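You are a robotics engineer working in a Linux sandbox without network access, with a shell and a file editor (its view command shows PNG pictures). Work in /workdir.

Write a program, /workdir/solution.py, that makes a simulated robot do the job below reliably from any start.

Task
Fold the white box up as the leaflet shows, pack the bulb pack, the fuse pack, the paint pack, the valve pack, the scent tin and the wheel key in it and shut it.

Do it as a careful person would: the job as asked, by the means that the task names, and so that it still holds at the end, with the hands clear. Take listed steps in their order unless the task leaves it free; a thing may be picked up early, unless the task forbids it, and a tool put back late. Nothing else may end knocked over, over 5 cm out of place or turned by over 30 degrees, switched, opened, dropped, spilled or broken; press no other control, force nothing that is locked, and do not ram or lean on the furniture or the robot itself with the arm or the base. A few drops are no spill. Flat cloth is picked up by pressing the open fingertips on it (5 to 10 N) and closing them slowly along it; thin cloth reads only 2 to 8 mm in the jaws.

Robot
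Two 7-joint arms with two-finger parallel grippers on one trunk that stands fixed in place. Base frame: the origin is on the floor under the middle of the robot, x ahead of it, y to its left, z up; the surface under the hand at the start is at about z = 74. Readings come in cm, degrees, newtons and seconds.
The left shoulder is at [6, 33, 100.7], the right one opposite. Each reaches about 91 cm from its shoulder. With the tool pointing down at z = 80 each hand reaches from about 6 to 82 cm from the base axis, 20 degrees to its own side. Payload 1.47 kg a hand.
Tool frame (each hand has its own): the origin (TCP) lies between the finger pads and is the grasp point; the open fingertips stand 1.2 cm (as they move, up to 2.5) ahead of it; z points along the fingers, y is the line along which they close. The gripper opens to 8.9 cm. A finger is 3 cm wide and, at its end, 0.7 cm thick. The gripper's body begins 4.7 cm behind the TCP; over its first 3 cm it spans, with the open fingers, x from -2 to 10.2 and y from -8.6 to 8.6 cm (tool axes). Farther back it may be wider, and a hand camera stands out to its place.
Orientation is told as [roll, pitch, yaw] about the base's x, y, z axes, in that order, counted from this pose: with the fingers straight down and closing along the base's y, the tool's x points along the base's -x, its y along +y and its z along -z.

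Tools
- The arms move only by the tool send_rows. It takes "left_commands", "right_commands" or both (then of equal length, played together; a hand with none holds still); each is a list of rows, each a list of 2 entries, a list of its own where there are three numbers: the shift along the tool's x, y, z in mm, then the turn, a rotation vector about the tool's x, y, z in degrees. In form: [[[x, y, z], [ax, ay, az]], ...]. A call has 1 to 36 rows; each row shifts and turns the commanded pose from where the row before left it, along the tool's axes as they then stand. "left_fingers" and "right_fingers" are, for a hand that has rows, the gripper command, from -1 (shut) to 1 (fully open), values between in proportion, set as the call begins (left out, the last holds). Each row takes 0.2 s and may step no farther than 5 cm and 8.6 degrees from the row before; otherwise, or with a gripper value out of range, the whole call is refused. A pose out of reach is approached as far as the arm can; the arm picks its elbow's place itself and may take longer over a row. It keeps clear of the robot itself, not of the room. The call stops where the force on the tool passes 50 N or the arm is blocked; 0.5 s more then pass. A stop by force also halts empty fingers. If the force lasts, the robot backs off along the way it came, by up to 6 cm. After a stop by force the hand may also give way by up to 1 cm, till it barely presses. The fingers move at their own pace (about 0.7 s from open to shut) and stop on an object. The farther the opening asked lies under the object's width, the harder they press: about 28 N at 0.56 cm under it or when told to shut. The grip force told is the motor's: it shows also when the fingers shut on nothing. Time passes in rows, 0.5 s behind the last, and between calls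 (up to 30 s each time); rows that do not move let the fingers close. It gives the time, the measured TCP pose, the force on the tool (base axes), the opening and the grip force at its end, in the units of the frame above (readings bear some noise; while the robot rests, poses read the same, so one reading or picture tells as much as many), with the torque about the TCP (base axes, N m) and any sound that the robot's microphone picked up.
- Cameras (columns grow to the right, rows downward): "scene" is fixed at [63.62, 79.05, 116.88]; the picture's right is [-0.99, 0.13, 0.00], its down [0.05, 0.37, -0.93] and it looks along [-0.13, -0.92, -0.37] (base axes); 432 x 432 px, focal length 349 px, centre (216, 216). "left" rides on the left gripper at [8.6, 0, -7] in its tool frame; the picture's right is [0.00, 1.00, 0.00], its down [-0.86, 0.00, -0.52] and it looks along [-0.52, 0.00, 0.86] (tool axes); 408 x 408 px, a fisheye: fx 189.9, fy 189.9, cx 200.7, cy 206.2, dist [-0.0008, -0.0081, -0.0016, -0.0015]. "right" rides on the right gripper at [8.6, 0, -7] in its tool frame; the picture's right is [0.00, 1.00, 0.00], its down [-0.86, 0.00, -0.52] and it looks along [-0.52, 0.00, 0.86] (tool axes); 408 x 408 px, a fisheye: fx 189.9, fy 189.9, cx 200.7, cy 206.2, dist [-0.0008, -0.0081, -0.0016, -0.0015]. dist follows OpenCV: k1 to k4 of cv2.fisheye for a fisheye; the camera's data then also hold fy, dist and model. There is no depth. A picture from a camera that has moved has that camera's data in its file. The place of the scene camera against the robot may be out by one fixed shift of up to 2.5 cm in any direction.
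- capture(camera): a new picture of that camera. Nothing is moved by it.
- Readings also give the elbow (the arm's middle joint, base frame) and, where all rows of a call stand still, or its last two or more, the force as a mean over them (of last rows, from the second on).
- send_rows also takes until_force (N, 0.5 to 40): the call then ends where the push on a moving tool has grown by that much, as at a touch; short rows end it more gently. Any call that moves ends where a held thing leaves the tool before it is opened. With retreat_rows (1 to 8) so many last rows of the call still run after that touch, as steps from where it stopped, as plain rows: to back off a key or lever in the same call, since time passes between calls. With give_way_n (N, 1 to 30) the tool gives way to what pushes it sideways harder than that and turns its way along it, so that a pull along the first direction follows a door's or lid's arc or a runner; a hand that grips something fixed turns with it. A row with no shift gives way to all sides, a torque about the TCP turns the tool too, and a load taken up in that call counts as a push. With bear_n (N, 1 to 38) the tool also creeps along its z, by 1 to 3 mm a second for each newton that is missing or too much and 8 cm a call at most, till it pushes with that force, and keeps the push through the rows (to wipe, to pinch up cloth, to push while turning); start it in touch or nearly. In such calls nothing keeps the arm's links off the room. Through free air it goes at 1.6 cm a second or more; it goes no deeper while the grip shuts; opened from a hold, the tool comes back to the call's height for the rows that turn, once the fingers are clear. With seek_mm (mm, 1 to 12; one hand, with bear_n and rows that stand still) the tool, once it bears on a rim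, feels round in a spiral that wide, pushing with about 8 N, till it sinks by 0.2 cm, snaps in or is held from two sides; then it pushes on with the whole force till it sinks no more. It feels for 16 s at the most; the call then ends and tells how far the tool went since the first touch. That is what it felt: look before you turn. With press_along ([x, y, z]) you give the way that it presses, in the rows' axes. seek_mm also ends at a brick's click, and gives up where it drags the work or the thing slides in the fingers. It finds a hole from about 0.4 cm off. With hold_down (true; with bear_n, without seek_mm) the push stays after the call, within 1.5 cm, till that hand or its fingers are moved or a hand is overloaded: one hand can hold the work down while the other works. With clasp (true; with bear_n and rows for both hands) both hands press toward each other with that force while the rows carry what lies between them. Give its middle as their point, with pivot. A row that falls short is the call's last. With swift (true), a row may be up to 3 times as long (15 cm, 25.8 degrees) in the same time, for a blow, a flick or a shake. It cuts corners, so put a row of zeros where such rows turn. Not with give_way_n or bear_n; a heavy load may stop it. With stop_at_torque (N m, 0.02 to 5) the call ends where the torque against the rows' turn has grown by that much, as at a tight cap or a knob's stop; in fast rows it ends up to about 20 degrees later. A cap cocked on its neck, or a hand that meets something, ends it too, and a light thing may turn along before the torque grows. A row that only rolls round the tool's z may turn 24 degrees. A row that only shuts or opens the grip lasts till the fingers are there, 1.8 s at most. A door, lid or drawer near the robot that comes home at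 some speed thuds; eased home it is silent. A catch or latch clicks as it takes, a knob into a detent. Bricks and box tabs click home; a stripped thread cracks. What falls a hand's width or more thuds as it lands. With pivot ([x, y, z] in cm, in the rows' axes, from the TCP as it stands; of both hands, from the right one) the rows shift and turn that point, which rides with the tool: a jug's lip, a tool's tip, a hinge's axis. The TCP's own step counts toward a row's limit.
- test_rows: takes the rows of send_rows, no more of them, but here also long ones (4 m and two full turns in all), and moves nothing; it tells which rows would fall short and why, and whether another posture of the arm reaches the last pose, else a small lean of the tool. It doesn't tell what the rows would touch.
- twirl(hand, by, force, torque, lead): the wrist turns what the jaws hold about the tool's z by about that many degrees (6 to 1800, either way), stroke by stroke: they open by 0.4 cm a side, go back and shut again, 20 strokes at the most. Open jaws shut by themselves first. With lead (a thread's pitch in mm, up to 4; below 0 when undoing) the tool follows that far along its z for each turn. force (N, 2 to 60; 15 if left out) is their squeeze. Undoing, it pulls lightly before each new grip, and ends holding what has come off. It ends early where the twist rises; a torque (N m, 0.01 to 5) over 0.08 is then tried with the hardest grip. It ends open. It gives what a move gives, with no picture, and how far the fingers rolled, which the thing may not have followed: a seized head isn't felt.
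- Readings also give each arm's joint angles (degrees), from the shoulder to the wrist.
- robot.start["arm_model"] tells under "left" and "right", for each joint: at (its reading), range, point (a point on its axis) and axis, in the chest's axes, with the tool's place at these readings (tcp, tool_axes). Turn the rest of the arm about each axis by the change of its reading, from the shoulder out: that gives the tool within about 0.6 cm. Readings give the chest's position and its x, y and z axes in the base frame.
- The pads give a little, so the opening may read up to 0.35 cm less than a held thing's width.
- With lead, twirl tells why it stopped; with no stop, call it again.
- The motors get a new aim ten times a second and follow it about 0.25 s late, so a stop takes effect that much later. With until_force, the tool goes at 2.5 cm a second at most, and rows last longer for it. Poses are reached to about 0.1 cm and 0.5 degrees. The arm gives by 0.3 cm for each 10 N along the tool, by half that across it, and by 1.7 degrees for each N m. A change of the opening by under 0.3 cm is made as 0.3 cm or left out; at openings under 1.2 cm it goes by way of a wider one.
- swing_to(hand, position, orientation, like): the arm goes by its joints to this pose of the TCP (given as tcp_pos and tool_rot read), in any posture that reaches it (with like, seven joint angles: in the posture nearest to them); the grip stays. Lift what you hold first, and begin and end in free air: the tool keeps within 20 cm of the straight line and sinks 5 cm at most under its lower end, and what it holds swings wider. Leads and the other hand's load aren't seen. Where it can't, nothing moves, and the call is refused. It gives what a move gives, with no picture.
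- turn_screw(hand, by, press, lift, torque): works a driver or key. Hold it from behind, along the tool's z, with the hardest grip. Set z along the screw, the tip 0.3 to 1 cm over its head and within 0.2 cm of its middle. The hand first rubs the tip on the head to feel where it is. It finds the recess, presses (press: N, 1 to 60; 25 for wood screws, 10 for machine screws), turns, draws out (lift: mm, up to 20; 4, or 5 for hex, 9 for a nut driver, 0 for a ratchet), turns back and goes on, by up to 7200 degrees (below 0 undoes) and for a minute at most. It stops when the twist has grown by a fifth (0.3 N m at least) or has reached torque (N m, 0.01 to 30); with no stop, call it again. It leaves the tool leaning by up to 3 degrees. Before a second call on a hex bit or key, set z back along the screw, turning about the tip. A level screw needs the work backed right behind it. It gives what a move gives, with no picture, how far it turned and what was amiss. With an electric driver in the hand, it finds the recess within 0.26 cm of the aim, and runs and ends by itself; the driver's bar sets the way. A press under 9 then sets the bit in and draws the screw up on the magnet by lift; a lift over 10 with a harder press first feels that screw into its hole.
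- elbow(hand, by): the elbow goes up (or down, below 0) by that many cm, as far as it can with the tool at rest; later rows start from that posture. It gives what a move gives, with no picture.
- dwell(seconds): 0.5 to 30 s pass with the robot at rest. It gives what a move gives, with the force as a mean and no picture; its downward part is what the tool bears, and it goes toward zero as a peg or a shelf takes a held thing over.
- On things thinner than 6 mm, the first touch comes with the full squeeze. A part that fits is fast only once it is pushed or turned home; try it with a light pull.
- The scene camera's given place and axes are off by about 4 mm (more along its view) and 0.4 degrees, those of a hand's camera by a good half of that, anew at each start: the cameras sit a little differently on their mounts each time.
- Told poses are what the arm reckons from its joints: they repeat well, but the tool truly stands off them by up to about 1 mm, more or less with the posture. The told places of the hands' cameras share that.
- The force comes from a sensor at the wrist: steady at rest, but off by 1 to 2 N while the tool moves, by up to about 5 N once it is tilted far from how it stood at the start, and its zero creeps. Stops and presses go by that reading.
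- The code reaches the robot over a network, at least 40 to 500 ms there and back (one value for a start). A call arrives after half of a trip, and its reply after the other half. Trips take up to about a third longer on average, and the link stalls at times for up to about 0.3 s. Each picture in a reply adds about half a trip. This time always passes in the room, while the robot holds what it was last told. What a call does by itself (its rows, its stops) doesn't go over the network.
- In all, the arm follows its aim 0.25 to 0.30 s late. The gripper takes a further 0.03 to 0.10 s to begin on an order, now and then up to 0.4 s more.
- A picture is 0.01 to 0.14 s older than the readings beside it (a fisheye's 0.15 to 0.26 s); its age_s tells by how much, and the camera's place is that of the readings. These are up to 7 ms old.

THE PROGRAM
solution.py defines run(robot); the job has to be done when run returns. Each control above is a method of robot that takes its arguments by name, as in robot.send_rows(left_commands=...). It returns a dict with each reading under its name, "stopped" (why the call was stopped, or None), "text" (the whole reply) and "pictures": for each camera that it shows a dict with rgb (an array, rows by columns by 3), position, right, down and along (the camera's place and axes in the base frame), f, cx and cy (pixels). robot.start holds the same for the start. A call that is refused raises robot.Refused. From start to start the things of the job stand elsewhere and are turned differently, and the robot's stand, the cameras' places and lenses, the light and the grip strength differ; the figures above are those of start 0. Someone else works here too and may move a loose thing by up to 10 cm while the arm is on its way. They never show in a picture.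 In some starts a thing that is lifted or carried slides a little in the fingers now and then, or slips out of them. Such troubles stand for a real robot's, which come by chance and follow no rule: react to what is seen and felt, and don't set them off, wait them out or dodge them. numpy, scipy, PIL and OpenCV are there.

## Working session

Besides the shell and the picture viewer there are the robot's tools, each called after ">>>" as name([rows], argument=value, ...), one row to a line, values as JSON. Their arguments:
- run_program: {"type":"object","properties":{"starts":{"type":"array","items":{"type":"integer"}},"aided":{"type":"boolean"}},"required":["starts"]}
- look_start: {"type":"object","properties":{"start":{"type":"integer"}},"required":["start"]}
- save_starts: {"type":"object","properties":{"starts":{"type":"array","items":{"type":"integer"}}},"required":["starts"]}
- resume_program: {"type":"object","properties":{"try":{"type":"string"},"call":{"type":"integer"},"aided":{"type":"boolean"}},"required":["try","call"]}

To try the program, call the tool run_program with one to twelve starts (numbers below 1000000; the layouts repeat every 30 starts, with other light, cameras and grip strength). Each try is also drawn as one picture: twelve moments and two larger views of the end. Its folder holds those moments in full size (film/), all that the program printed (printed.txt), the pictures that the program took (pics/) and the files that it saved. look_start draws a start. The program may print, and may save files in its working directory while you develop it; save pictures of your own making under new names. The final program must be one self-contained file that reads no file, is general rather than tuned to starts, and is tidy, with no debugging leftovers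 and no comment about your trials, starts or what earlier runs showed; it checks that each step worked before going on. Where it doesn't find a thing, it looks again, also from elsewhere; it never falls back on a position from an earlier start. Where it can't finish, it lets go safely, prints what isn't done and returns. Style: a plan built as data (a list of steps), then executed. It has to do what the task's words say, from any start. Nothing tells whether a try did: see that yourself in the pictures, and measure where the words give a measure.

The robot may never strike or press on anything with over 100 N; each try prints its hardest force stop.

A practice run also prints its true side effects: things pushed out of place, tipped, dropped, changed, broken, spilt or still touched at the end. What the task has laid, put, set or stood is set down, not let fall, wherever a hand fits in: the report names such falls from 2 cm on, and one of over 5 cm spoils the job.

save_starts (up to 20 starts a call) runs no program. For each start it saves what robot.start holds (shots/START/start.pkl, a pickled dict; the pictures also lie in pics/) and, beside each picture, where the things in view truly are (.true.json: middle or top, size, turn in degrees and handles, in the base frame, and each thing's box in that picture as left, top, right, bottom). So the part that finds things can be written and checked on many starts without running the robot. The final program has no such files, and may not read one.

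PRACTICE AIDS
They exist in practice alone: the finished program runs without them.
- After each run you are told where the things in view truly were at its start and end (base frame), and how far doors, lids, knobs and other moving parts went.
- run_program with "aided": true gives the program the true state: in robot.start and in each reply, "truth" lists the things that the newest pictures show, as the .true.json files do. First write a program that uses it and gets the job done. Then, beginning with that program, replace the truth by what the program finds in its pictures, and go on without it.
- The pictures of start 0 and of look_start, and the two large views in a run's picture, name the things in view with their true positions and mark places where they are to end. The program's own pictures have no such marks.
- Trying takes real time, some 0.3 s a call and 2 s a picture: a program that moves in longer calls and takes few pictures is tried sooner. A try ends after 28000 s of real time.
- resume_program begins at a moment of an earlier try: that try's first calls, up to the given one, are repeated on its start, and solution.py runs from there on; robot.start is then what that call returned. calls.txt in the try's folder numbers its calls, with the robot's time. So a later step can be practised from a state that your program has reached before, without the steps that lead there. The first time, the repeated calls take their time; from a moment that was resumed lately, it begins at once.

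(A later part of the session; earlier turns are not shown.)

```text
truly, parts that move: white box left back ear turns from 90 (shut) to 0 (open) degrees: 0 at the start, -5.8 to 142.1 on the way, 89.5 at the end; white box left lid wing turns from 90 (shut) to 0 (open) degrees: 0 at the start, 0 to 150 on the way, 89.5 at the end; white box left side turns from 90 (shut) to 0 (open) degrees: 0 at the start, 0 to 137.2 on the way, 89.6 at the end; white box inner wall turns from 90 (shut) to 0 (open) degrees: 0 at the start, 0 to 109 on the way, 89.6 at the end; white box left front ear turns from 90 (shut) to 0 (open) degrees: -0 at the start, -5.8 to 140.2 on the way, 89.6 at the end; white box wall top turns from 90 (shut) to 0 (open) degrees: -0 at the start, -0 to 98.7 on the way, 89.5 at the end; white box front wall turns from 90 (shut) to 0 (open) degrees: -0 at the start, -0 to 90.6 on the way, 89.4 at the end; white box back wall turns from 90 (shut) to 0 (open) degrees: -0 at the start, -0 to 90.5 on the way, 87.5 at the end
ALL DONE t=1316 troubles 1

start 61: the program ran to its end; ended at 1092 s after 530 calls; force stops 0; side effects: none; picture: runs/072_start61/film.png
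truly, at the start (base frame, cm): white box middle [62.6, -14.9, 74.1], turned -6.0 degrees; bulb pack middle [80.9, -36.2, 75.7], turned -39.0 degrees; white box inside top [62.6, -14.8, 74.3], turned -6.0 degrees; fuse pack middle [68.1, -47.3, 75.0], turned 18.0 degrees; paint pack middle [52.2, -49.0, 75.3], turned 111.0 degrees; valve pack middle [57.4, 39.4, 75.1], turned -100.0 degrees; scent tin middle [81.6, 18.1, 75.3], turned -147.0 degrees; wheel key middle [48.2, 5.9, 75.8], turned -166.0 degrees; white box left lid wing middle [53.3, 7.1, 74.1], turned to 0.0 degrees (shut 90.0, open 0.0); white box left back ear middle [51.2, -3.2, 74.1], turned to 0.0 degrees (shut 90.0, open 0.0); white box lid middle [64.8, 5.6, 74.1], turned to 0.0 degrees (shut 90.0, open 0.0); white box lid flap middle [65.8, 15.1, 74.1], turned to 0.0 degrees (shut 90.0, open 0.0); white box back wall middle [63.7, -4.4, 74.1], turned to -0.0 degrees (shut 90.0, open 0.0); white box left side middle [50.1, -13.6, 74.1], turned to 0.0 degrees (shut 90.0, open 0.0); white box left front ear middle [49.0, -24.3, 74.1], turned to -0.0 degrees (shut 90.0, open 0.0); white box right lid wing middle [76.3, 4.7, 74.1], turned to 0.0 degrees (shut 90.0, open 0.0)
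truly, at the end (base frame, cm): white box inside top [57.8, -9.3, 74.3], turned 0.0 degrees; white box wall top middle [57.8, -17.3, 79.0], turned to 89.3 degrees (shut 90.0, open 0.0); white box front wall middle [57.8, -17.6, 76.6], turned to 89.4 degrees (shut 90.0, open 0.0); white box left side middle [47.7, -9.5, 76.6], turned to 89.4 degrees (shut 90.0, open 0.0); white box inner wall middle [57.8, -16.9, 76.6], turned to 89.9 degrees (shut 90.0, open 0.0); white box lid flap middle [57.8, -16.6, 76.4], turned to 88.0 degrees (shut 90.0, open 0.0); white box lid middle [57.8, -9.0, 78.7], turned to 92.2 degrees (shut 90.0, open 0.0); white box back wall middle [57.8, -1.3, 76.6], turned to 90.0 degrees (shut 90.0, open 0.0); white box right lid wing middle [67.5, -9.2, 76.8], turned to 90.7 degrees (shut 90.0, open 0.0); white box right side middle [68.0, -9.5, 76.6], turned to 89.4 degrees (shut 90.0, open 0.0)
truly, parts that move: white box left lid wing turns from 90 (shut) to 0 (open) degrees: 0 at the start, 0 to 149.6 on the way, 89.3 at the end; white box left back ear turns from 90 (shut) to 0 (open) degrees: 0 at the start, -4 to 143.2 on the way, 89.6 at the end; white box lid turns from 90 (shut) to 0 (open) degrees: 0 at the start, -1.6 to 92.2 on the way, 92.2 at the end; white box lid flap turns from 90 (shut) to 0 (open) degrees: 0 at the start, 0 to 106.2 on the way, 88 at the end; white box back wall turns from 90 (shut) to 0 (open) degrees: -0 at the start, -0 to 90.6 on the way, 90 at the end; white box left side turns from 90 (shut) to 0 (open) degrees: 0 at the start, 0 to 136.4 on the way, 89.4 at the end; white box left front ear turns from 90 (shut) to 0 (open) degrees: -0 at the start, -4 to 140.2 on the way, 89.6 at the end; white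 box right lid wing turns from 90 (shut) to 0 (open) degrees: 0 at the start, 0 to 151.8 on the way, 90.7 at the end
ALL DONE t=1092 troubles 1

start 62: the program ran to its end; ended at 1230 s after 611 calls; force stops 0; side effects: none; picture: runs/072_start62/film.png
truly, at the start (base frame, cm): white box middle [60.8, 14.3, 74.1], turned 160.0 degrees; bulb pack middle [76.1, -24.9, 75.7], turned -33.0 degrees; white box inside top [60.7, 14.2, 74.3], turned 160.0 degrees; fuse pack middle [48.9, -29.3, 75.0], turned 179.0 degrees; paint pack middle [62.6, -38.9, 75.3], turned -169.0 degrees; valve pack middle [80.5, 35.4, 75.1], turned -160.0 degrees; scent tin middle [48.5, 38.4, 75.3], turned 30.0 degrees; wheel key middle [50.9, 46.3, 75.8], turned 175.0 degrees; white box lid flap middle [50.6, -14.1, 74.1], turned to 0.0 degrees (shut 90.0, open 0.0); white box right lid wing middle [42.8, -1.5, 74.1], turned to 0.0 degrees (shut 90.0, open 0.0); white box lid middle [53.8, -5.1, 74.1], turned to 0.0 degrees (shut 90.0, open 0.0); white box right side middle [48.9, 18.6, 74.1], turned to 0.0 degrees (shut 90.0, open 0.0); white box left lid wing middle [64.6, -9.3, 74.1], turned to 0.0 degrees (shut 90.0, open 0.0); white box back wall middle [57.2, 4.4, 74.1], turned to -0.0 degrees (shut 90.0, open 0.0); white box right back ear middle [45.4, 8.7, 74.1], turned to 0.0 degrees (shut 90.0, open 0.0); white box right front ear middle [52.6, 28.7, 74.1], turned to -0.0 degrees (shut 90.0, open 0.0)
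truly, at the end (base frame, cm): white box inside top [52.8, 8.8, 74.3], turned 180.0 degrees; white box wall top middle [52.8, 16.8, 79.0], turned to 90.1 degrees (shut 90.0, open 0.0); white box front wall middle [52.8, 17.2, 76.6], turned to 89.4 degrees (shut 90.0, open 0.0); white box inner wall middle [52.8, 16.5, 76.6], turned to 89.0 degrees (shut 90.0, open 0.0); white box lid flap middle [52.8, 16.0, 76.4], turned to 84.9 degrees (shut 90.0, open 0.0); white box lid middle [52.8, 8.3, 78.6], turned to 94.8 degrees (shut 90.0, open 0.0); white box right side middle [42.6, 9.0, 76.6], turned to 89.6 degrees (shut 90.0, open 0.0); white box left lid wing middle [62.4, 8.5, 76.8], turned to 91.6 degrees (shut 90.0, open 0.0); white box left side middle [63.0, 9.0, 76.6], turned to 89.6 degrees (shut 90.0, open 0.0); white box back wall middle [52.8, 0.7, 76.6], turned to 87.5 degrees (shut 90.0, open 0.0)
truly, parts that move: white box lid flap turns from 90 (shut) to 0 (open) degrees: 0 at the start, 0 to 103.5 on the way, 84.9 at the end; white box right lid wing turns from 90 (shut) to 0 (open) degrees: 0 at the start, 0 to 149.5 on the way, 88.9 at the end; white box lid turns from 90 (shut) to 0 (open) degrees: 0 at the start, -1.4 to 94.8 on the way, 94.8 at the end; white box right side turns from 90 (shut) to 0 (open) degrees: 0 at the start, 0 to 137.3 on the way, 89.6 at the end; white box left lid wing turns from 90 (shut) to 0 (open) degrees: 0 at the start, 0 to 154.5 on the way, 91.6 at the end; white box back wall turns from 90 (shut) to 0 (open) degrees: -0 at the start, -1.4 to 90.5 on the way, 87.5 at the end; white box right back ear turns from 90 (shut) to 0 (open) degrees: 0 at the start, -6.2 to 143.6 on the way, 89.4 at the end; white box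 right front ear turns from 90 (shut) to 0 (open) degrees: -0 at the start, -6.2 to 137 on the way, 89.6 at the end
ALL DONE t=1230 troubles 3

start 63: the program ran to its end; ended at 913 s after 443 calls; force stops 0; side effects: none; picture: runs/072_start63/film.png
truly, at the start (base frame, cm): white box middle [64.6, -5.6, 74.1], turned 15.0 degrees; bulb pack middle [55.4, -37.5, 75.7], turned 102.0 degrees; white box inside top [64.6, -5.4, 74.3], turned 15.0 degrees; fuse pack middle [68.3, -33.9, 75.0], turned -54.0 degrees; paint pack middle [84.5, -22.2, 75.3], turned 15.0 degrees; valve pack middle [72.8, 37.0, 75.1], turned 16.0 degrees; scent tin middle [59.4, 33.1, 75.3], turned -167.0 degrees; wheel key middle [51.3, 43.5, 75.8], turned -65.0 degrees; white box left lid wing middle [47.9, 11.6, 74.1], turned to 0.0 degrees (shut 90.0, open 0.0); white box left side middle [52.5, -8.9, 74.1], turned to 0.0 degrees (shut 90.0, open 0.0); white box left front ear middle [55.4, -19.2, 74.1], turned to -0.0 degrees (shut 90.0, open 0.0); white box lid flap middle [56.6, 23.6, 74.1], turned to 0.0 degrees (shut 90.0, open 0.0); white box lid middle [59.2, 14.3, 74.1], turned to 0.0 degrees (shut 90.0, open 0.0); white box left back ear middle [49.7, 1.3, 74.1], turned to 0.0 degrees (shut 90.0, open 0.0); white box back wall middle [61.8, 4.6, 74.1], turned to -0.0 degrees (shut 90.0, open 0.0); white box front wall middle [67.4, -15.8, 74.1], turned to -0.0 degrees (shut 90.0, open 0.0)
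truly, at the end (base frame, cm): white box middle [52.4, -8.1, 74.1], turned 0.0 degrees; bulb pack middle [62.1, -42.6, 75.7], turned 80.0 degrees; white box inside top [52.4, -7.9, 74.3], turned 0.0 degrees; fuse pack middle [71.6, -42.1, 75.0], turned -98.0 degrees; paint pack middle [84.5, -22.2, 75.3], turned 15.0 degrees; valve pack middle [72.8, 37.0, 75.1], turned 16.0 degrees; scent tin middle [61.7, 41.6, 75.3], turned -152.0 degrees; wheel key middle [51.3, 43.5, 75.8], turned -65.0 degrees; white box lid flap middle [52.4, 15.1, 89.1], turned to 56.6 degrees (shut 90.0, open 0.0); white box left lid wing middle [42.7, 8.6, 83.8], turned to 89.6 degrees (shut 90.0, open 0.0); white box lid middle [52.4, 9.6, 82.2], turned to -0.0 degrees (shut 90.0, open 0.0); white box inner wall middle [52.4, -17.0, 79.2], turned to 58.8 degrees (shut 90.0, open 0.0); white box wall top middle [52.4, -19.3, 78.2], turned to 53.9 degrees (shut 90.0, open 0.0); white box left front ear middle [44.9, -16.3, 76.8], turned to 82.2 degrees (shut 90.0, open 0.0); white box right lid wing middle [62.0, 8.6, 83.8], turned to 94.4 degrees (shut 90.0, open 0.0); white box front wall middle [52.4, -17.8, 76.0], turned to 49.9 degrees (shut 90.0, open 0.0)
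truly, parts that move: white box left lid wing turns from 90 (shut) to 0 (open) degrees: 0 at the start, 0 to 149.9 on the way, 89.6 at the end; white box left side turns from 90 (shut) to 0 (open) degrees: 0 at the start, 0 to 137 on the way, 84 at the end; white box left front ear turns from 90 (shut) to 0 (open) degrees: -0 at the start, -5.3 to 141 on the way, 82.2 at the end; white box lid flap turns from 90 (shut) to 0 (open) degrees: 0 at the start, -0.1 to 103.6 on the way, 56.6 at the end; white box lid turns from 90 (shut) to 0 (open) degrees: 0 at the start, -1.6 to 9.4 on the way, -0 at the end; white box left back ear turns from 90 (shut) to 0 (open) degrees: 0 at the start, -5.3 to 145.2 on the way, 83.9 at the end; white box back wall turns from 90 (shut) to 0 (open) degrees: -0 at the start, -0 to 87.6 on the way, 40.3 at the end; white box front wall turns from 90 (shut) to 0 (open) degrees: -0 at the start, -0 to 90.5 on the way, 49.9 at the end
FAILED at 15 pull the box onto the table t=913 troubles 5

start 64: the program ran to its end; ended at 1314 s after 559 calls; force stops 0; side effects: none; picture: runs/072_start64/film.png
truly, at the start (base frame, cm): white box middle [55.6, -17.9, 74.1], turned 2.0 degrees; bulb pack middle [65.3, -46.0, 75.7], turned 78.0 degrees; white box inside top [55.6, -17.7, 74.3], turned 2.0 degrees; fuse pack middle [54.7, -50.1, 75.0], turned 64.0 degrees; paint pack middle [40.7, -52.1, 75.3], turned 60.0 degrees; valve pack middle [74.1, 22.4, 75.1], turned 137.0 degrees; scent tin middle [54.4, 23.7, 75.3], turned -152.0 degrees; wheel key middle [70.4, 36.3, 75.8], turned 120.0 degrees; white box left front ear middle [43.5, -29.1, 74.1], turned to -0.0 degrees (shut 90.0, open 0.0); white box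 left side middle [43.1, -18.4, 74.1], turned to 0.0 degrees (shut 90.0, open 0.0); white box front wall middle [56.0, -28.5, 74.1], turned to -0.0 degrees (shut 90.0, open 0.0); white box wall top middle [56.1, -31.2, 74.1], turned to -0.0 degrees (shut 90.0, open 0.0); white box inner wall middle [56.2, -33.9, 74.1], turned to 0.0 degrees (shut 90.0, open 0.0); white box left back ear middle [42.7, -7.8, 74.1], turned to 0.0 degrees (shut 90.0, open 0.0); white box left lid wing middle [43.3, 2.6, 74.1], turned to 0.0 degrees (shut 90.0, open 0.0); white box back wall middle [55.2, -7.3, 74.1], turned to -0.0 degrees (shut 90.0, open 0.0)
truly, at the end (base frame, cm): white box inside top [47.8, -8.8, 74.3], turned 0.0 degrees; white box wall top middle [47.8, -16.8, 79.0], turned to 90.0 degrees (shut 90.0, open 0.0); white box front wall middle [47.8, -17.2, 76.6], turned to 89.4 degrees (shut 90.0, open 0.0); white box inner wall middle [47.8, -16.4, 76.6], turned to 89.1 degrees (shut 90.0, open 0.0); white box lid flap middle [47.8, -16.0, 76.5], turned to 85.5 degrees (shut 90.0, open 0.0); white box lid middle [47.8, -8.3, 78.7], turned to 94.1 degrees (shut 90.0, open 0.0); white box left lid wing middle [38.1, -8.5, 76.9], turned to 89.3 degrees (shut 90.0, open 0.0); white box left side middle [37.6, -9.0, 76.6], turned to 89.5 degrees (shut 90.0, open 0.0); white box right lid wing middle [57.5, -8.6, 76.9], turned to 91.2 degrees (shut 90.0, open 0.0); white box right side middle [58.0, -9.0, 76.6], turned to 89.5 degrees (shut 90.0, open 0.0); white box back wall middle [47.8, -0.7, 76.6], turned to 87.5 degrees (shut 90.0, open 0.0)
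truly, parts that move: white box left front ear turns from 90 (shut) to 0 (open) degrees: -0 at the start, -9.6 to 139 on the way, 89.6 at the end; white box left side turns from 90 (shut) to 0 (open) degrees: 0 at the start, 0 to 139.1 on the way, 89.5 at the end; white box front wall turns from 90 (shut) to 0 (open) degrees: -0 at the start, -0 to 90.6 on the way, 89.4 at the end; white box wall top turns from 90 (shut) to 0 (open) degrees: -0 at the start, -0 to 99.3 on the way, 90 at the end; white box inner wall turns from 90 (shut) to 0 (open) degrees: 0 at the start, 0 to 109.1 on the way, 89.1 at the end; white box left back ear turns from 90 (shut) to 0 (open) degrees: 0 at the start, -9.5 to 140.4 on the way, 89.4 at the end; white box left lid wing turns from 90 (shut) to 0 (open) degrees: 0 at the start, 0 to 150.4 on the way, 89.3 at the end; white box back wall turns from 90 (shut) to 0 (open) degrees: -0 at the start, -1.2 to 90.5 on the way, 87.5 at the end
ALL DONE t=1314 troubles 1

start 65: the program ran to its end; ended at 1201 s after 589 calls; force stops 0; side effects: none; picture: runs/072_start65/film.png
truly, at the start (base frame, cm): white box middle [54.5, -8.8, 74.1], turned 37.0 degrees; bulb pack middle [44.7, -30.1, 75.7], turned 22.0 degrees; white box inside top [54.4, -8.7, 74.3], turned 37.0 degrees; fuse pack middle [60.0, -41.8, 75.0], turned 37.0 degrees; paint pack middle [57.2, -55.0, 75.3], turned -41.0 degrees; valve pack middle [66.1, 24.3, 75.1], turned 74.0 degrees; scent tin middle [41.2, 27.3, 75.3], turned -169.0 degrees; wheel key middle [52.1, 25.9, 75.8], turned -17.0 degrees; white box left front ear middle [50.9, -24.9, 74.1], turned to -0.0 degrees (shut 90.0, open 0.0); white box inner wall middle [64.1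, -21.6, 74.1], turned to -0.0 degrees (shut 90.0, open 0.0); white box wall top middle [62.5, -19.4, 74.1], turned to -0.0 degrees (shut 90.0, open 0.0); white box front wall middle [60.8, -17.3, 74.1], turned to -0.0 degrees (shut 90.0, open 0.0); white box left side middle [44.4, -16.4, 74.1], turned to 0.0 degrees (shut 90.0, open 0.0); white box lid flap middle [36.3, 15.4, 74.1], turned to 0.0 degrees (shut 90.0, open 0.0); white box right lid wing middle [51.1, 14.9, 74.1], turned to 0.0 degrees (shut 90.0, open 0.0); white box lid middle [42.1, 7.7, 74.1], turned to -0.0 degrees (shut 90.0, open 0.0)
truly, at the end (base frame, cm): white box inside top [47.9, -8.7, 74.3], turned 0.0 degrees; white box wall top middle [47.9, -16.8, 78.9], turned to 91.2 degrees (shut 90.0, open 0.0); white box front wall middle [47.9, -17.1, 76.6], turned to 89.4 degrees (shut 90.0, open 0.0); white box inner wall middle [47.9, -16.4, 76.6], turned to 88.0 degrees (shut 90.0, open 0.0); white box lid flap middle [47.9, -15.9, 76.3], turned to 84.9 degrees (shut 90.0, open 0.0); white box lid middle [47.9, -8.2, 78.6], turned to 94.8 degrees (shut 90.0, open 0.0); white box left side middle [37.7, -8.9, 76.6], turned to 89.6 degrees (shut 90.0, open 0.0); white box right lid wing middle [57.6, -8.5, 76.8], turned to 90.5 degrees (shut 90.0, open 0.0); white box right side middle [58.1, -8.9, 76.6], turned to 89.6 degrees (shut 90.0, open 0.0); white box back wall middle [47.9, -0.6, 76.6], turned to 87.7 degrees (shut 90.0, open 0.0)
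truly, parts that move: white box left front ear turns from 90 (shut) to 0 (open) degrees: -0 at the start, -9.2 to 140.9 on the way, 89.6 at the end; white box inner wall turns from 90 (shut) to 0 (open) degrees: -0 at the start, -0 to 109 on the way, 88 at the end; white box wall top turns from 90 (shut) to 0 (open) degrees: -0 at the start, -0 to 98 on the way, 91.2 at the end; white box front wall turns from 90 (shut) to 0 (open) degrees: -0 at the start, -0 to 90.6 on the way, 89.4 at the end; white box left side turns from 90 (shut) to 0 (open) degrees: 0 at the start, 0 to 138.9 on the way, 89.6 at the end; white box lid flap turns from 90 (shut) to 0 (open) degrees: 0 at the start, 0 to 105.8 on the way, 84.9 at the end; white box right lid wing turns from 90 (shut) to 0 (open) degrees: 0 at the start, 0 to 152.1 on the way, 90.5 at the end; white box lid turns from 90 (shut) to 0 (open) degrees: -0 at the start, -1.5 to 94.8 on the way, 94.8 at the end
ALL DONE t=1201 troubles 1
```

```bash
cd /workdir; cut -c1-200 runs/072_start63/notes.txt; for d in runs/072*; do echo "$d: $(grep -h -A1 TROUBLE $d/notes.txt | cut -c1-110 | tr '\n' '|')"; done
```

```text
[0 c10 t17] find the box and the (18.4 -5.1 105.0) ERR[-0.2  0.5] -0.0 tilt0 
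[1 c51 t91] make room for the fo (18.4 -5.1 105.0) ERR[-0.2  0.5] -0.0 tilt0 
[2 c70 t121] lay the blank along  ag0.83 (6.9 -9.2 93.2) ERR[-0.21  0.41] 0.2 tilt0 
[2 c88 t145] lay the blank along  ag0.86 (6.2 -9.0 90.2) ERR[-0.1   0.44] 0.2 tilt0 
[2 c96 t159] true up the cameras (6.1 -9.3 90.1) 
[3 c110 t193] start the far side ag0.92 (6.2 -9.2 90.2) fS=18
[3 c130 t246] fold the far side up ag0.81 (6.1 -9.2 90.1) fS=83
[4 c148 t296] fold the near side u ag0.79 (6.1 -9.2 89.9) nS=82/82
[5 c166 t341] turn the back ears i ag0.81 (6.1 -9.3 89.8) fS=79 fBE=80 nS=78/77 nBE=84/84
[6 c184 t383] turn the front ears  ag0.84 (6.2 -9.4 89.7) fFE=79 fBE=81/81 nFE=81/80
[7 c199 t420] crease the top of th ag0.83 (6.2 -9.2 88.9) FW=4/0 WT=52/56 fFE=75/77
[8 c218 t449] lay the blank along  ag0.83 (6.0 -8.9 90.2) 
[8 c233 t488] raise the front wall ag0.85 (5.9 -8.8 90.2) FW=48/48 WT=53/52 nFE=77/80
[9 c272 t553] roll the front wall  ag0.77 (5.9 -8.1 90.1) FW=90/90 WT=90/70 IW=90/108 fS=90/89 fFE=90/90 nS=90/88 nFE=90/90
[10 c287 t573] lock the front wall ag0.65 (6.2 -8.0 90.2) 
[11 c301 t607] start the far wing ag0.64 (6.2 -7.9 89.7) fW=18
[11 c322 t654] fold the far wing in ag0.67 (6.2 -7.9 90.3) FW=90/52 WT=90/54 IW=90/61 fFE=90/84 fW=96 nFE=90/84
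[12 c345 t703] fold the near wing i ag0.63 (6.2 -8.0 90.3) fS=90/86 nW=88
[13 c363 t742] fold the flap in ag0.62 (6.1 -8.1 90.5) FL=57
[14 c378 t776] start the back wall ag0.62 (6.3 -7.6 90.9) ERR[0.31 0.58] 0.9 tilt0 BW=20 FL=62/57 fBE=90 nS=90/84 nBE=89/84
  TROUBLE at 385: the box seems to have been moved
[14 c398 t814] raise the back wall ag0.64 (6.3 -7.7 90.9) ERR[0.37 0.51] 0.9 tilt0 BW=20/20
[14 c411 t857] raise the back wall ag0.64 (6.4 -7.6 90.3) ERR[0.36 0.55] 0.3 tilt0 BW=43/41 FL=54/57
  TROUBLE at 413: the fingers did not pass the front wall
[15 c418 t871] pull the box onto th ag0.64 (6.5 -7.6 90.2) ERR[0.37 0.57] 0.2 tilt0 fW=100 nW=83
  TROUBLE at 420: the fingers did not pass the front wall
[15 c425 t882] pull the box onto th ag0.63 (6.5 -7.6 90.2) ERR[0.44 0.49] 0.2 tilt0 
  TROUBLE at 427: the fingers did not pass the front wall
[15 c432 t894] pull the box onto th ag0.64 (6.5 -7.6 90.5) ERR[0.35 0.45] 0.5 tilt0 
  TROUBLE at 434: the fingers did not pass the front wall
[15 c439 t906] pull the box onto th ag0.65 (6.6 -7.6 90.5) ERR[0.37 0.45] 0.5 tilt0 
FAILED at 15 pull the box onto the table
runs/072_start55:   TROUBLE at 400: the bulb pack is not in the grip|[16 c414 t816] pack the bulb pack ag0.67 (11.6 -9.1 89.9) fW=94/93|
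runs/072_start56:   TROUBLE at 497: the wheel key is not in the grip|[21 c502 t1180] pack the wheel key ag0.69 (11.5 -9.1 90.0)  in:s,b,f,v,p|
runs/072_start57:   TROUBLE at 474: a thing slipped out of the fingers|[19 c479 t1010] pack the valve pack ag0.67 (11.6 -8.9 89.9)  in:f,b,p|
runs/072_start58:   TROUBLE at 18: a thing slipped out of the fingers|[1 c28 t45] make room for the fo (16.3 -12.2 95.4) |--|  TROUBLE at 468: a thing slipped out of the fingers|[21 c491 t996] pack the wheel key ag0.77 (11.7 -9.0 89.7)  in:b,v,p,f,s|--|  TROUBLE at 569: a thing slipped out of the fingers|[21 c592 t1122] pack the wheel key ag0.77 (11.7 -9.0 89.7)  in:b,v,p,f,s|
runs/072_start59: 
runs/072_start60:   TROUBLE at 504: a thing slipped out of the fingers|[19 c518 t1081] pack the valve pack ag0.72 (11.6 -9.0 89.8)  in:f,b,p|
runs/072_start61:   TROUBLE at 475: a thing slipped out of the fingers|[21 c480 t979] pack the wheel key ag0.74 (11.6 -9.1 90.0)  in:v,b,s,p,f|
runs/072_start62:   TROUBLE at 466: a thing slipped out of the fingers|[19 c480 t973] pack the valve pack ag0.71 (11.6 8.9 -90.1) fW=94/92 in:f,p,b|  TROUBLE at 489: a thing slipped out of the fingers|[19 c503 t1010] pack the valve pack ag0.70 (11.5 8.9 -90.0)  in:f,p,b|--|  TROUBLE at 529: a thing slipped out of the fingers|[20 c543 t1083] pack the scent tin ag0.71 (11.5 8.9 -90.1)  in:f,v,p,b|
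runs/072_start63:   TROUBLE at 385: the box seems to have been moved|[14 c398 t814] raise the back wall ag0.64 (6.3 -7.7 90.9) ERR[0.37 0.51] 0.9 tilt0 BW=20/20|--|  TROUBLE at 413: the fingers did not pass the front wall|[15 c418 t871] pull the box onto th ag0.64 (6.5 -7.6 90.2) ERR[0.37 0.57] 0.2 tilt0 fW=100 nW=83|  TROUBLE at 420: the fingers did not pass the front wall|[15 c425 t882] pull the box onto th ag0.63 (6.5 -7.6 90.2) ERR[0.44 0.49] 0.2 tilt0 |  TROUBLE at 427: the fingers did not pass the front wall|[15 c432 t894] pull the box onto th ag0.64 (6.5 -7.6 90.5) ERR[0.35 0.45] 0.5 tilt0 |  TROUBLE at 434: the fingers did not pass the front wall|[15 c439 t906] pull the box onto th ag0.65 (6.6 -7.6 90.5) ERR[0.37 0.45] 0.5 tilt0 |
runs/072_start64:   TROUBLE at 431: a thing slipped out of the fingers|[18 c445 t1028] pack the paint pack ag0.65 (11.6 -9.0 89.9)  in:f,b|
runs/072_start65:   TROUBLE at 419: the box seems to have been moved|[14 c434 t845] raise the back wall ag0.55 (6.1 -9.1 89.5) FL=58/57 fBE=79/83 fW=92/91 nBE=82/84 nW=118/90|
runs/072_start83: 
```

```bash
cd /workdir; awk '/^--- 9 roll/,/^--- 11 fold the far wing/' runs/072_start63/log.txt | sed 's/ ## .*//' | cut -c1-210; echo; for d in runs/072* runs/068*; do echo "$d $(grep -h '^\[9 \|^\[10 ' $d/notes.txt | cut -c1-140 | sed 's/roll the front wall//; s/lock the front wall//' | tr '\n' '|' | cut -c1-170)"; done
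```

```text
--- 9 roll the front wall over the ears #0
234 t=494 l p[47.36, 18.08, 99.97] F[-0.4, -0.1, 0.1] g0.0/20.6 | r* p[55.22, -24.79, 81.22] F[-0.5, 0.0, -0.5] g4.99/0.0 
235 t=497 l* p[52.21, -6.2, 83.08] F[-0.3, -0.1, 0.0] g0.0/20.5 | r p[55.24, -24.78, 81.27] F[-0.3, -0.1, -0.4] g4.99/0.1 
236 t=501 l* p[52.19, -6.22, 76.86] F[0.3, -0.4, 1.0] g0.0/20.4 | r p[55.23, -24.78, 81.26] F[-0.5, 0.1, -0.3] g4.99/0.0 stopped in row 2 (left hand): the force on the tool changed by as much as was asked; the 
237 t=502 l* p[52.15, -6.15, 76.64] F[-0.3, -2.0, 18.2] g0.0/20.4 | r p[55.21, -24.78, 81.28] F[-0.2, 0.1, -0.1] g4.99/0.0 
238 t=503 l* p[52.15, -6.14, 76.63] F[0.0, -0.1, 25.8] g0.0/19.8 | r p[55.2, -24.77, 81.29] F[-0.5, 0.1, -0.4] g4.99/0.1 
239 capture {'camera': 'left'}
240 capture {'camera': 'right'}
241 t=506 l p[52.15, -6.13, 76.63] F[-0.1, -0.3, 25.5] g0.0/20.1 | r* p[55.2, -17.28, 81.39] F[-0.7, -4.0, 2.2] g5.04/1.0 
242 t=508 l p[52.15, -6.13, 76.63] F[-0.3, -0.1, 25.5] g0.0/20.1 | r* p[55.19, -16.35, 81.17] F[0.6, -0.8, 1.9] g4.68/0.3 
243 t=510 l p[52.15, -6.13, 76.63] F[-0.2, 0.0, 25.7] g0.0/19.7 | r* p[55.16, -15.96, 80.75] F[-0.1, 0.2, 3.6] g4.44/1.4 
244 t=511 l p[52.16, -6.12, 76.79] F[-1.2, 1.3, 2.9] g0.0/20.2 | r* p[55.14, -15.72, 80.38] F[0.3, -1.1, 1.8] g4.15/0.9 stopped in row 3 (right hand): the held thing left the tool; the commanded pose is now the
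245 t=513 l* p[52.14, -6.13, 76.65] F[-1.4, -1.1, 20.1] g0.0/19.8 | r p[55.14, -15.72, 80.41] F[0.5, -1.0, 1.8] g4.15/1.0 
246 t=514 l* p[52.14, -6.11, 76.64] F[-1.1, 0.5, 27.5] g0.0/20.4 | r p[55.14, -15.71, 80.42] F[0.5, -1.0, 1.7] g4.15/0.4 
247 t=515 l p[52.14, -6.11, 76.64] F[-0.8, 0.4, 27.6] g0.0/19.6 | r* p[55.17, -15.7, 80.14] F[0.1, -0.5, 2.9] g4.15/0.5 
248 t=516 l p[52.14, -6.11, 76.64] F[-1.1, 0.1, 27.6] g0.0/19.9 | r* p[55.18, -15.53, 79.87] F[-1.0, -0.7, 6.0] g3.79/1.5 
249 t=518 l p[52.12, -6.03, 76.79] F[-1.1, 1.3, 3.2] g0.0/20.8 | r* p[55.18, -15.54, 79.53] F[-1.4, -1.1, 4.7] g3.31/2.5 stopped in row 3 (right hand): the held thing left the tool; the commanded pose is now th
250 t=520 l* p[52.1, -6.01, 76.66] F[-1.7, 0.9, 21.8] g0.0/20.1 | r p[55.18, -15.54, 79.53] F[-0.2, -0.7, 3.5] g3.31/2.1 
251 t=520 l* p[52.09, -6.0, 76.65] F[-0.7, 0.2, 28.5] g0.0/19.7 | r p[55.18, -15.54, 79.53] F[0.0, -1.0, 3.5] g3.31/1.9 
252 t=522 l p[52.09, -5.99, 76.65] F[-0.8, 0.4, 28.5] g0.0/20.0 | r* p[55.21, -15.57, 79.24] F[-0.3, -1.0, 7.2] g3.29/2.0 
253 t=523 l p[52.07, -5.97, 76.78] F[-1.4, 0.8, 3.7] g0.0/20.5 | r* p[55.22, -15.6, 78.28] F[1.2, 0.3, 0.3] g3.29/2.9 stopped in row 2 (right hand): the held thing left the tool; the commanded pose is now the m
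254 t=524 l* p[52.06, -5.94, 76.64] F[-1.5, 1.0, 21.7] g0.0/20.8 | r p[55.22, -15.6, 78.29] F[0.8, 0.8, 0.0] g3.29/2.7 
255 t=525 l* p[52.05, -5.93, 76.63] F[0.0, -0.5, 26.5] g0.0/19.8 | r p[55.22, -15.6, 78.29] F[0.8, 1.0, -0.3] g3.29/2.9 
256 t=526 l p[52.05, -5.93, 76.63] F[0.1, -0.6, 26.7] g0.0/20.7 | r* p[55.21, -15.62, 78.27] F[0.4, 1.5, 3.7] g3.24/2.3 
257 t=527 l p[52.05, -5.93, 76.63] F[0.1, -0.5, 26.4] g0.0/19.9 | r* p[55.24, -15.96, 78.02] F[-0.7, -0.2, 6.2] g2.57/2.4 
258 t=528 l* p[52.03, -5.91, 79.3] F[0.0, 0.3, 0.3] g0.0/20.1 | r p[55.28, -15.96, 77.96] F[-0.2, 0.2, 5.0] g2.57/2.6 
259 t=531 l p[52.14, -6.0, 79.47] F[-0.3, 0.2, -0.1] g0.0/20.8 | r* p[55.33, -15.96, 78.09] F[0.2, 0.3, 0.3] g2.09/20.1 
260 t=534 l p[52.14, -6.0, 79.46] F[-0.6, 0.1, -0.2] g0.0/20.3 | r* p[55.24, -16.26, 78.05] F[0.3, -0.7, 0.2] g1.39/19.5 
261 t=536 l p[52.14, -6.0, 79.47] F[-0.3, 0.0, 0.0] g0.0/19.7 | r* p[55.3, -15.95, 78.06] F[-0.5, -0.4, 1.0] g1.39/19.5 
262 t=537 l p[52.14, -6.01, 79.47] F[-0.4, 0.0, 0.2] g0.0/20.7 | r* p[55.26, -16.38, 78.04] F[-0.1, 0.4, 0.0] g1.08/23.1 
263 t=539 l p[52.13, -5.99, 79.47] F[-0.2, -0.1, 0.2] g0.0/20.0 | r* p[55.3, -15.98, 78.04] F[-0.2, -0.7, 2.7] g1.03/22.4 
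264 t=541 l p[52.14, -6.0, 79.46] F[-0.2, 0.0, 0.2] g0.0/20.2 | r* p[55.26, -16.0, 77.98] F[0.2, -0.3, -0.3] g4.97/0.1 
265 t=543 l* p[52.23, -6.01, 86.3] F[-0.3, 0.0, -0.3] g0.0/20.4 | r* p[55.22, -16.02, 84.83] F[-0.1, 0.3, -0.1] g4.97/0.2 
266 t=547 l* p[47.48, 18.13, 99.87] F[-0.3, 0.0, 0.1] g0.0/20.4 | r* p[47.56, -21.8, 99.9] F[0.0, 0.0, -0.7] g0.0/19.2 
267 capture {'camera': 'right'}
268 capture {'camera': 'left'}
269 t=549 l* p[47.42, 18.08, 104.89] F[-0.1, -0.2, -0.3] g0.0/20.8 | r p[47.57, -21.8, 99.9] F[0.0, 0.0, -0.6] g0.0/19.2 
270 t=550 l p[45.97, 21.96, 104.99] F[-0.3, -0.1, 0.2] g0.0/20.7 | r p[47.56, -21.79, 99.9] F[-0.3, -0.1, -0.7] g0.0/19.4 
271 t=551 l p[45.98, 21.95, 104.98] F[-0.5, -0.2, -0.1] g0.0/20.2 | r* p[47.51, -21.76, 104.91] F[-0.2, -0.2, -0.5] g0.0/19.4 
272 t=553 l p[45.98, 21.94, 104.98] F[-0.4, -0.3, 0.0] g0.0/20.4 | r p[45.97, -22.05, 104.96] F[0.4, 0.0, 0.0] g0.0/19.4 
[9 c272 t553] roll the front wall  ag0.77 (5.9 -8.1 90.1) FW=90/90 WT=90/70 IW=90/108 fS=90/89 fFE=90/90 nS=90/88 nFE=90/90
--- 10 lock the front wall #0
273 t=558 l p[46.0, 21.95, 104.98] F[-0.3, -0.1, -0.1] g0.0/20.9 | r* p[53.12, -16.23, 82.91] F[0.0, -0.1, 0.2] g0.0/18.7 
274 t=560 l p[46.0, 21.95, 104.98] F[0.0, 0.1, -0.2] g0.0/20.1 | r* p[53.12, -16.09, 81.74] F[0.4, -0.3, 0.0] g0.0/19.2 
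275 t=561 l p[45.99, 21.96, 104.98] F[-0.2, 0.1, -0.2] g0.0/20.2 | r* p[53.2, -16.02, 81.68] F[-0.5, -0.4, 4.1] g0.0/19.6 
276 t=563 l p[45.98, 21.95, 104.99] F[-0.4, 0.0, -0.2] g0.0/20.4 | r* p[53.2, -16.01, 81.67] F[-1.9, -2.6, 7.7] g0.0/19.2 
277 t=564 l p[45.97, 21.95, 105.0] F[-0.2, 0.2, -0.2] g0.0/20.1 | r* p[53.25, -15.97, 81.66] F[-3.8, -3.1, 13.4] g0.0/19.2 
278 t=565 l p[45.96, 21.96, 105.0] F[-0.1, 0.0, -0.1] g0.0/20.8 | r* p[53.47, -15.82, 81.66] F[-3.1, -2.4, 17.6] g0.0/19.1 
279 t=567 l p[45.95, 21.95, 105.0] F[-0.3, -0.1, -0.1] g0.0/20.6 | r* p[53.47, -15.81, 81.66] F[-6.0, -4.6, 23.3] g0.0/19.3 
280 t=568 l p[45.93, 21.95, 105.01] F[-0.3, 0.0, -0.2] g0.0/20.4 | r* p[53.48, -15.81, 81.65] F[-9.0, -5.3, 28.8] g0.0/19.4 
281 t=569 l p[45.9, 21.99, 105.03] F[-0.3, -0.1, 0.0] g0.0/20.3 | r* p[53.49, -15.78, 81.64] F[-11.3, -7.3, 34.5] g0.0/19.1 
282 capture {'camera': 'left'}
283 capture {'camera': 'right'}
284 t=571 l p[46.0, 21.96, 105.03] F[-0.1, -0.3, 0.0] g0.0/20.4 | r* p[53.49, -15.76, 89.67] F[0.0, 0.0, -0.4] g0.0/19.0 
285 t=573 l* p[47.48, 18.84, 99.98] F[-0.4, 0.0, 0.0] g0.0/20.7 | r* p[46.53, -10.15, 90.98] F[-0.2, 0.0, 0.0] g0.0/19.3 
286 capture {'camera': 'right'}
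287 capture {'camera': 'left'}
[10 c287 t573] lock the front wall ag0.65 (6.2 -8.0 90.2) 
--- 11 start the far wing #0
288 t=578 l p[47.48, 18.86, 99.99] F[-0.2, -0.1, 0.1] g0.0/20.1 | r* p[35.97, 12.0, 90.55] F[-0.1, 0.2, -0.4] g0.0/19.1 
289 t=580 l* p[64.17, 13.99, 83.0] F[-0.1, -0.1, -0.1] g0.0/20.3 | r p[35.98, 12.0, 90.54] F[0.1, 0.2, -0.3] g0.0/19.4 
290 t=584 l* p[64.21, 13.91, 76.77] F[0.0, -0.1, 0.8] g0.0/18.8 | r p[35.98, 12.0, 90.54] F[0.3, 0.1, -0.4] g0.0/19.3 stopped in row 2 (left hand): the force on the tool changed by as much as was asked; the com
291 t=585 l* p[64.19, 13.92, 76.74] F[0.9, -0.1, 9.5] g0.0/18.9 | r p[35.97, 12.0, 90.55] F[0.2, -0.2, -0.5] g0.0/19.6 
292 t=586 l* p[64.18, 13.92, 76.73] F[-0.1, 0.0, 15.2] g0.0/17.9 | r p[35.95, 11.99, 90.55] F[0.2, 0.2, -0.4] g0.0/19.3 
293 capture {'camera': 'left'}
294 capture {'camera': 'right'}
295 t=590 l p[64.19, 13.92, 76.73] F[-0.1, 0.1, 15.1] g0.0/18.6 | r* p[37.49, 12.01, 72.99] F[-2.5, -0.1, -0.2] g0.0/19.3 
296 t=597 l p[64.3, 13.88, 76.83] F[1.0, -1.2, 16.1] g0.0/19.3 | r* p[47.26, 11.93, 92.23] F[-0.5, -0.2, -0.1] g0.0/18.8 
297 t=601 l p[64.2, 13.88, 76.78] F[-0.6, -0.9, 15.7] g0.0/19.3 | r* p[33.39, 11.99, 85.54] F[0.1, 0.0, -0.3] g0.0/19.2 
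298 t=604 l* p[64.19, 13.96, 78.33] F[-0.2, -0.1, -0.1] g0.0/20.5 | r p[33.42, 12.01, 85.5] F[0.1, 0.2, -0.5] g0.0/19.2 
299 t=607 l* p[47.73, 19.02, 100.07] F[-0.3, -0.1, 0.1] g0.0/20.4 | r* p[46.82, -9.99, 91.03] F[0.3, -0.1, 0.1] g0.0/19.2 
300 capture {'camera': 'right'}
301 capture {'camera': 'left'}
[11 c301 t607] start the far wing ag0.64 (6.2 -7.9 89.7) fW=18
--- 11 fold the far wing in #0

runs/072_start55 [9 c247 t483]   ag0.73 (5.9 -8.4 450.4) FW=90/90 WT=90/77 IW=90/102 fS=90/89 fFE=90/90 nS=90/89 nFE=90/90|[10 c263 t505]  ag0.63 (6.2 -8.1 450.5) WT=90/89 IW=90/90|
runs/072_start56 [9 c248 t566]   ag0.74 (5.8 -8.2 90.1) FW=90/90 WT=90/77 IW=90/102 fS=90 fFE=90/90 nS=90 nFE=90/90 nBE=81/82|[10 c263 t590]  ag0.66 (6.1 -8.0 90.1) WT=90/90 IW=90/89 fS=9
runs/072_start57 [9 c270 t556]   ag0.75 (6.2 -8.2 450.1) FW=90/90 WT=90/77 IW=90/102 fS=90/89 fFE=90/90 nS=90/89 nFE=90/90|[10 c285 t577]  ag0.64 (6.6 -7.9 450.0) WT=90/90 IW=90/89|
runs/072_start58 [9 c218 t449]   ag0.77 (6.5 -7.8 89.9) FW=90/90 WT=90/77 IW=90/102 fS=90/89 fFE=90/90 nS=90/89 nFE=90/90|[10 c233 t468]  ag0.65 (6.7 -7.6 89.7) WT=90/90 IW=90/89|
runs/072_start59 [9 c273 t570]   ag0.74 (5.9 -8.3 90.0) FW=90/90 WT=90/78 IW=90/101 fS=90/89 fFE=90/90 nS=90/89 nFE=90/90 nBE=81|[10 c287 t591]  ag0.66 (6.1 -8.2 90.0) WT=90/91 IW=90/88|
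runs/072_start60 [9 c319 t640]   ag0.77 (5.9 -8.1 450.0) FW=90/90 WT=90/79 IW=90/100 fS=90/89 fFE=90/90 nS=90/89 nFE=90/90|[10 c333 t660]  ag0.63 (6.3 -7.9 450.1) WT=90/90 IW=90/89|
runs/072_start61 [9 c237 t469]   ag0.75 (5.9 -8.4 450.2) FW=90/90 WT=90/78 IW=90/101 fS=90 fFE=90/90 nS=90 nFE=90/90|[10 c253 t490]  ag0.63 (6.3 -8.2 450.2) WT=90/90 IW=90/89 fS=90/89 nS=
runs/072_start62 [9 c247 t501]   ag0.71 (6.2 8.3 270.8) FW=90/90 WT=90/77 IW=90/102 fS=90 fFE=90/90 nS=90 nFE=90/90 nBE=82/84|[10 c263 t522]  ag0.82 (6.6 8.0 270.7) WT=90/91 IW=90/88 fS=9
runs/072_start63 [9 c272 t553]   ag0.77 (5.9 -8.1 90.1) FW=90/90 WT=90/70 IW=90/108 fS=90/89 fFE=90/90 nS=90/88 nFE=90/90|[10 c287 t573]  ag0.65 (6.2 -8.0 90.2) |
runs/072_start64 [9 c231 t538]   ag0.78 (6.2 -8.0 90.0) FW=90/90 WT=90/78 IW=90/101 fS=90 fFE=90/90 nS=90 nFE=90/90|[10 c245 t560]  ag0.63 (6.5 -7.9 90.0) WT=90/91 IW=90/88 fS=90/89 nS=90
runs/072_start65 [9 c293 t564]   ag0.72 (5.7 -8.3 90.2) FW=90/90 WT=90/77 IW=90/102 fS=90/89 fFE=90/90 nS=90/89 nFE=90/90|[10 c308 t585]  ag0.57 (5.9 -8.1 90.1) WT=90/92 IW=90/87|
runs/072_start83 [9 c251 t569]   ag0.76 (6.1 -8.4 90.3) FW=90/90 WT=90/76 IW=90/103 fS=90/88 fFE=90/90 nS=90/88 nFE=90/90|[10 c266 t592]  ag0.62 (6.3 -8.2 90.3) WT=90/90 IW=90/89|
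runs/068_start41 [9 c282 t543]   ag0.76 (6.1 -8.3 90.3) FW=90/90 WT=90/78 IW=90/101 fS=90/89 fFE=90/90 nS=90/89 nFE=90/90|[10 c297 t562]  ag0.65 (6.6 -8.0 90.5) WT=90/90 IW=90/89|
runs/068_start42 [9 c259 t562]   ag0.69 (6.0 -8.3 90.2) FW=90/90 WT=90/77 IW=90/102 fS=90 fFE=90/90 nS=90 nFE=90/90|[10 c274 t584]  ag0.59 (6.2 -8.1 90.1) WT=90/90 IW=90/89 fS=90/89 fBE=8
runs/068_start43 [9 c253 t554]   ag0.66 (6.1 8.4 270.0) FW=90/90 WT=90/77 IW=90/102 fS=90/89 fFE=90/90 nS=90 nFE=90/90 nBE=83/85|[10 c267 t576]  ag0.73 (6.0 8.2 270.2) WT=90/90 IW=90/89 n
runs/068_start45 [9 c263 t550]   ag0.72 (5.9 8.4 270.0) FW=90/90 WT=90/77 IW=90/102 fS=90 fFE=90/90 fBE=88 nS=90 nFE=90/90|[10 c278 t572]  ag0.79 (6.1 8.2 270.0) WT=90/90 IW=90/90 fS=90/8
runs/068_start46 [9 c271 t634]   ag0.75 (6.0 -8.3 90.0) FW=90/90 WT=90/76 IW=90/103 fS=90/88 fFE=90/90 nS=90/88 nFE=90/90|[10 c286 t659]  ag0.63 (6.2 -8.1 89.7) WT=90/90 IW=90/89 fBE=80|
runs/068_start47 [9 c296 t617]   ag0.76 (5.8 -8.2 89.9) FW=90/90 WT=90/77 IW=90/102 fS=90 fFE=90/90 nS=90 nFE=90/90|[10 c310 t638]  ag0.64 (6.0 -8.0 89.9) WT=90/90 IW=90/90 fS=90/89 nS=90
runs/068_start48 [9 c218 t483]   ag0.73 (5.9 -8.6 90.3) FW=90/90 WT=90/77 IW=90/102 fS=90 fFE=90/90 nS=90 nFE=90/90|[10 c233 t506]  ag0.63 (6.2 -8.3 90.4) WT=90/90 IW=90/89 fS=90/89 nS=90
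runs/068_start50 [9 c239 t467]   ag0.72 (5.6 8.3 270.0) FW=90/90 WT=90/78 IW=90/101 fS=90/89 fFE=90/90 nS=90 nFE=90/90 nBE=79/83|[10 c253 t486]  ag0.77 (5.9 7.9 270.1) WT=90/90 IW=90/90 n
runs/068_start51 [9 c252 t516]   ag0.70 (6.0 8.2 270.0) FW=90/90 WT=90/77 IW=90/102 fS=90 fFE=90/90 nS=90 nFE=90/90|[10 c267 t537]  ag0.77 (6.2 8.0 270.0) WT=90/92 IW=90/88 fS=90/90 nS=90
runs/068_start52 [9 c265 t551]   ag0.77 (6.1 -8.0 449.1) FW=90/90 WT=90/77 IW=90/102 fS=90 fFE=90/90 nS=90 nFE=90/90|[10 c280 t572]  ag0.67 (6.4 -7.9 449.1) WT=90/90 IW=90/90 fS=90/89 nS=
runs/068_start53 
runs/068_start54 [9 c258 t522]   ag0.66 (6.0 -8.5 450.0) FW=90/90 WT=90/76 IW=90/103 fS=90 fFE=90/90 nS=90 nFE=90/90|[10 c272 t541]  ag0.61 (6.1 -8.3 450.1) WT=90/87 IW=90/92 fS=90/89 nS=
```

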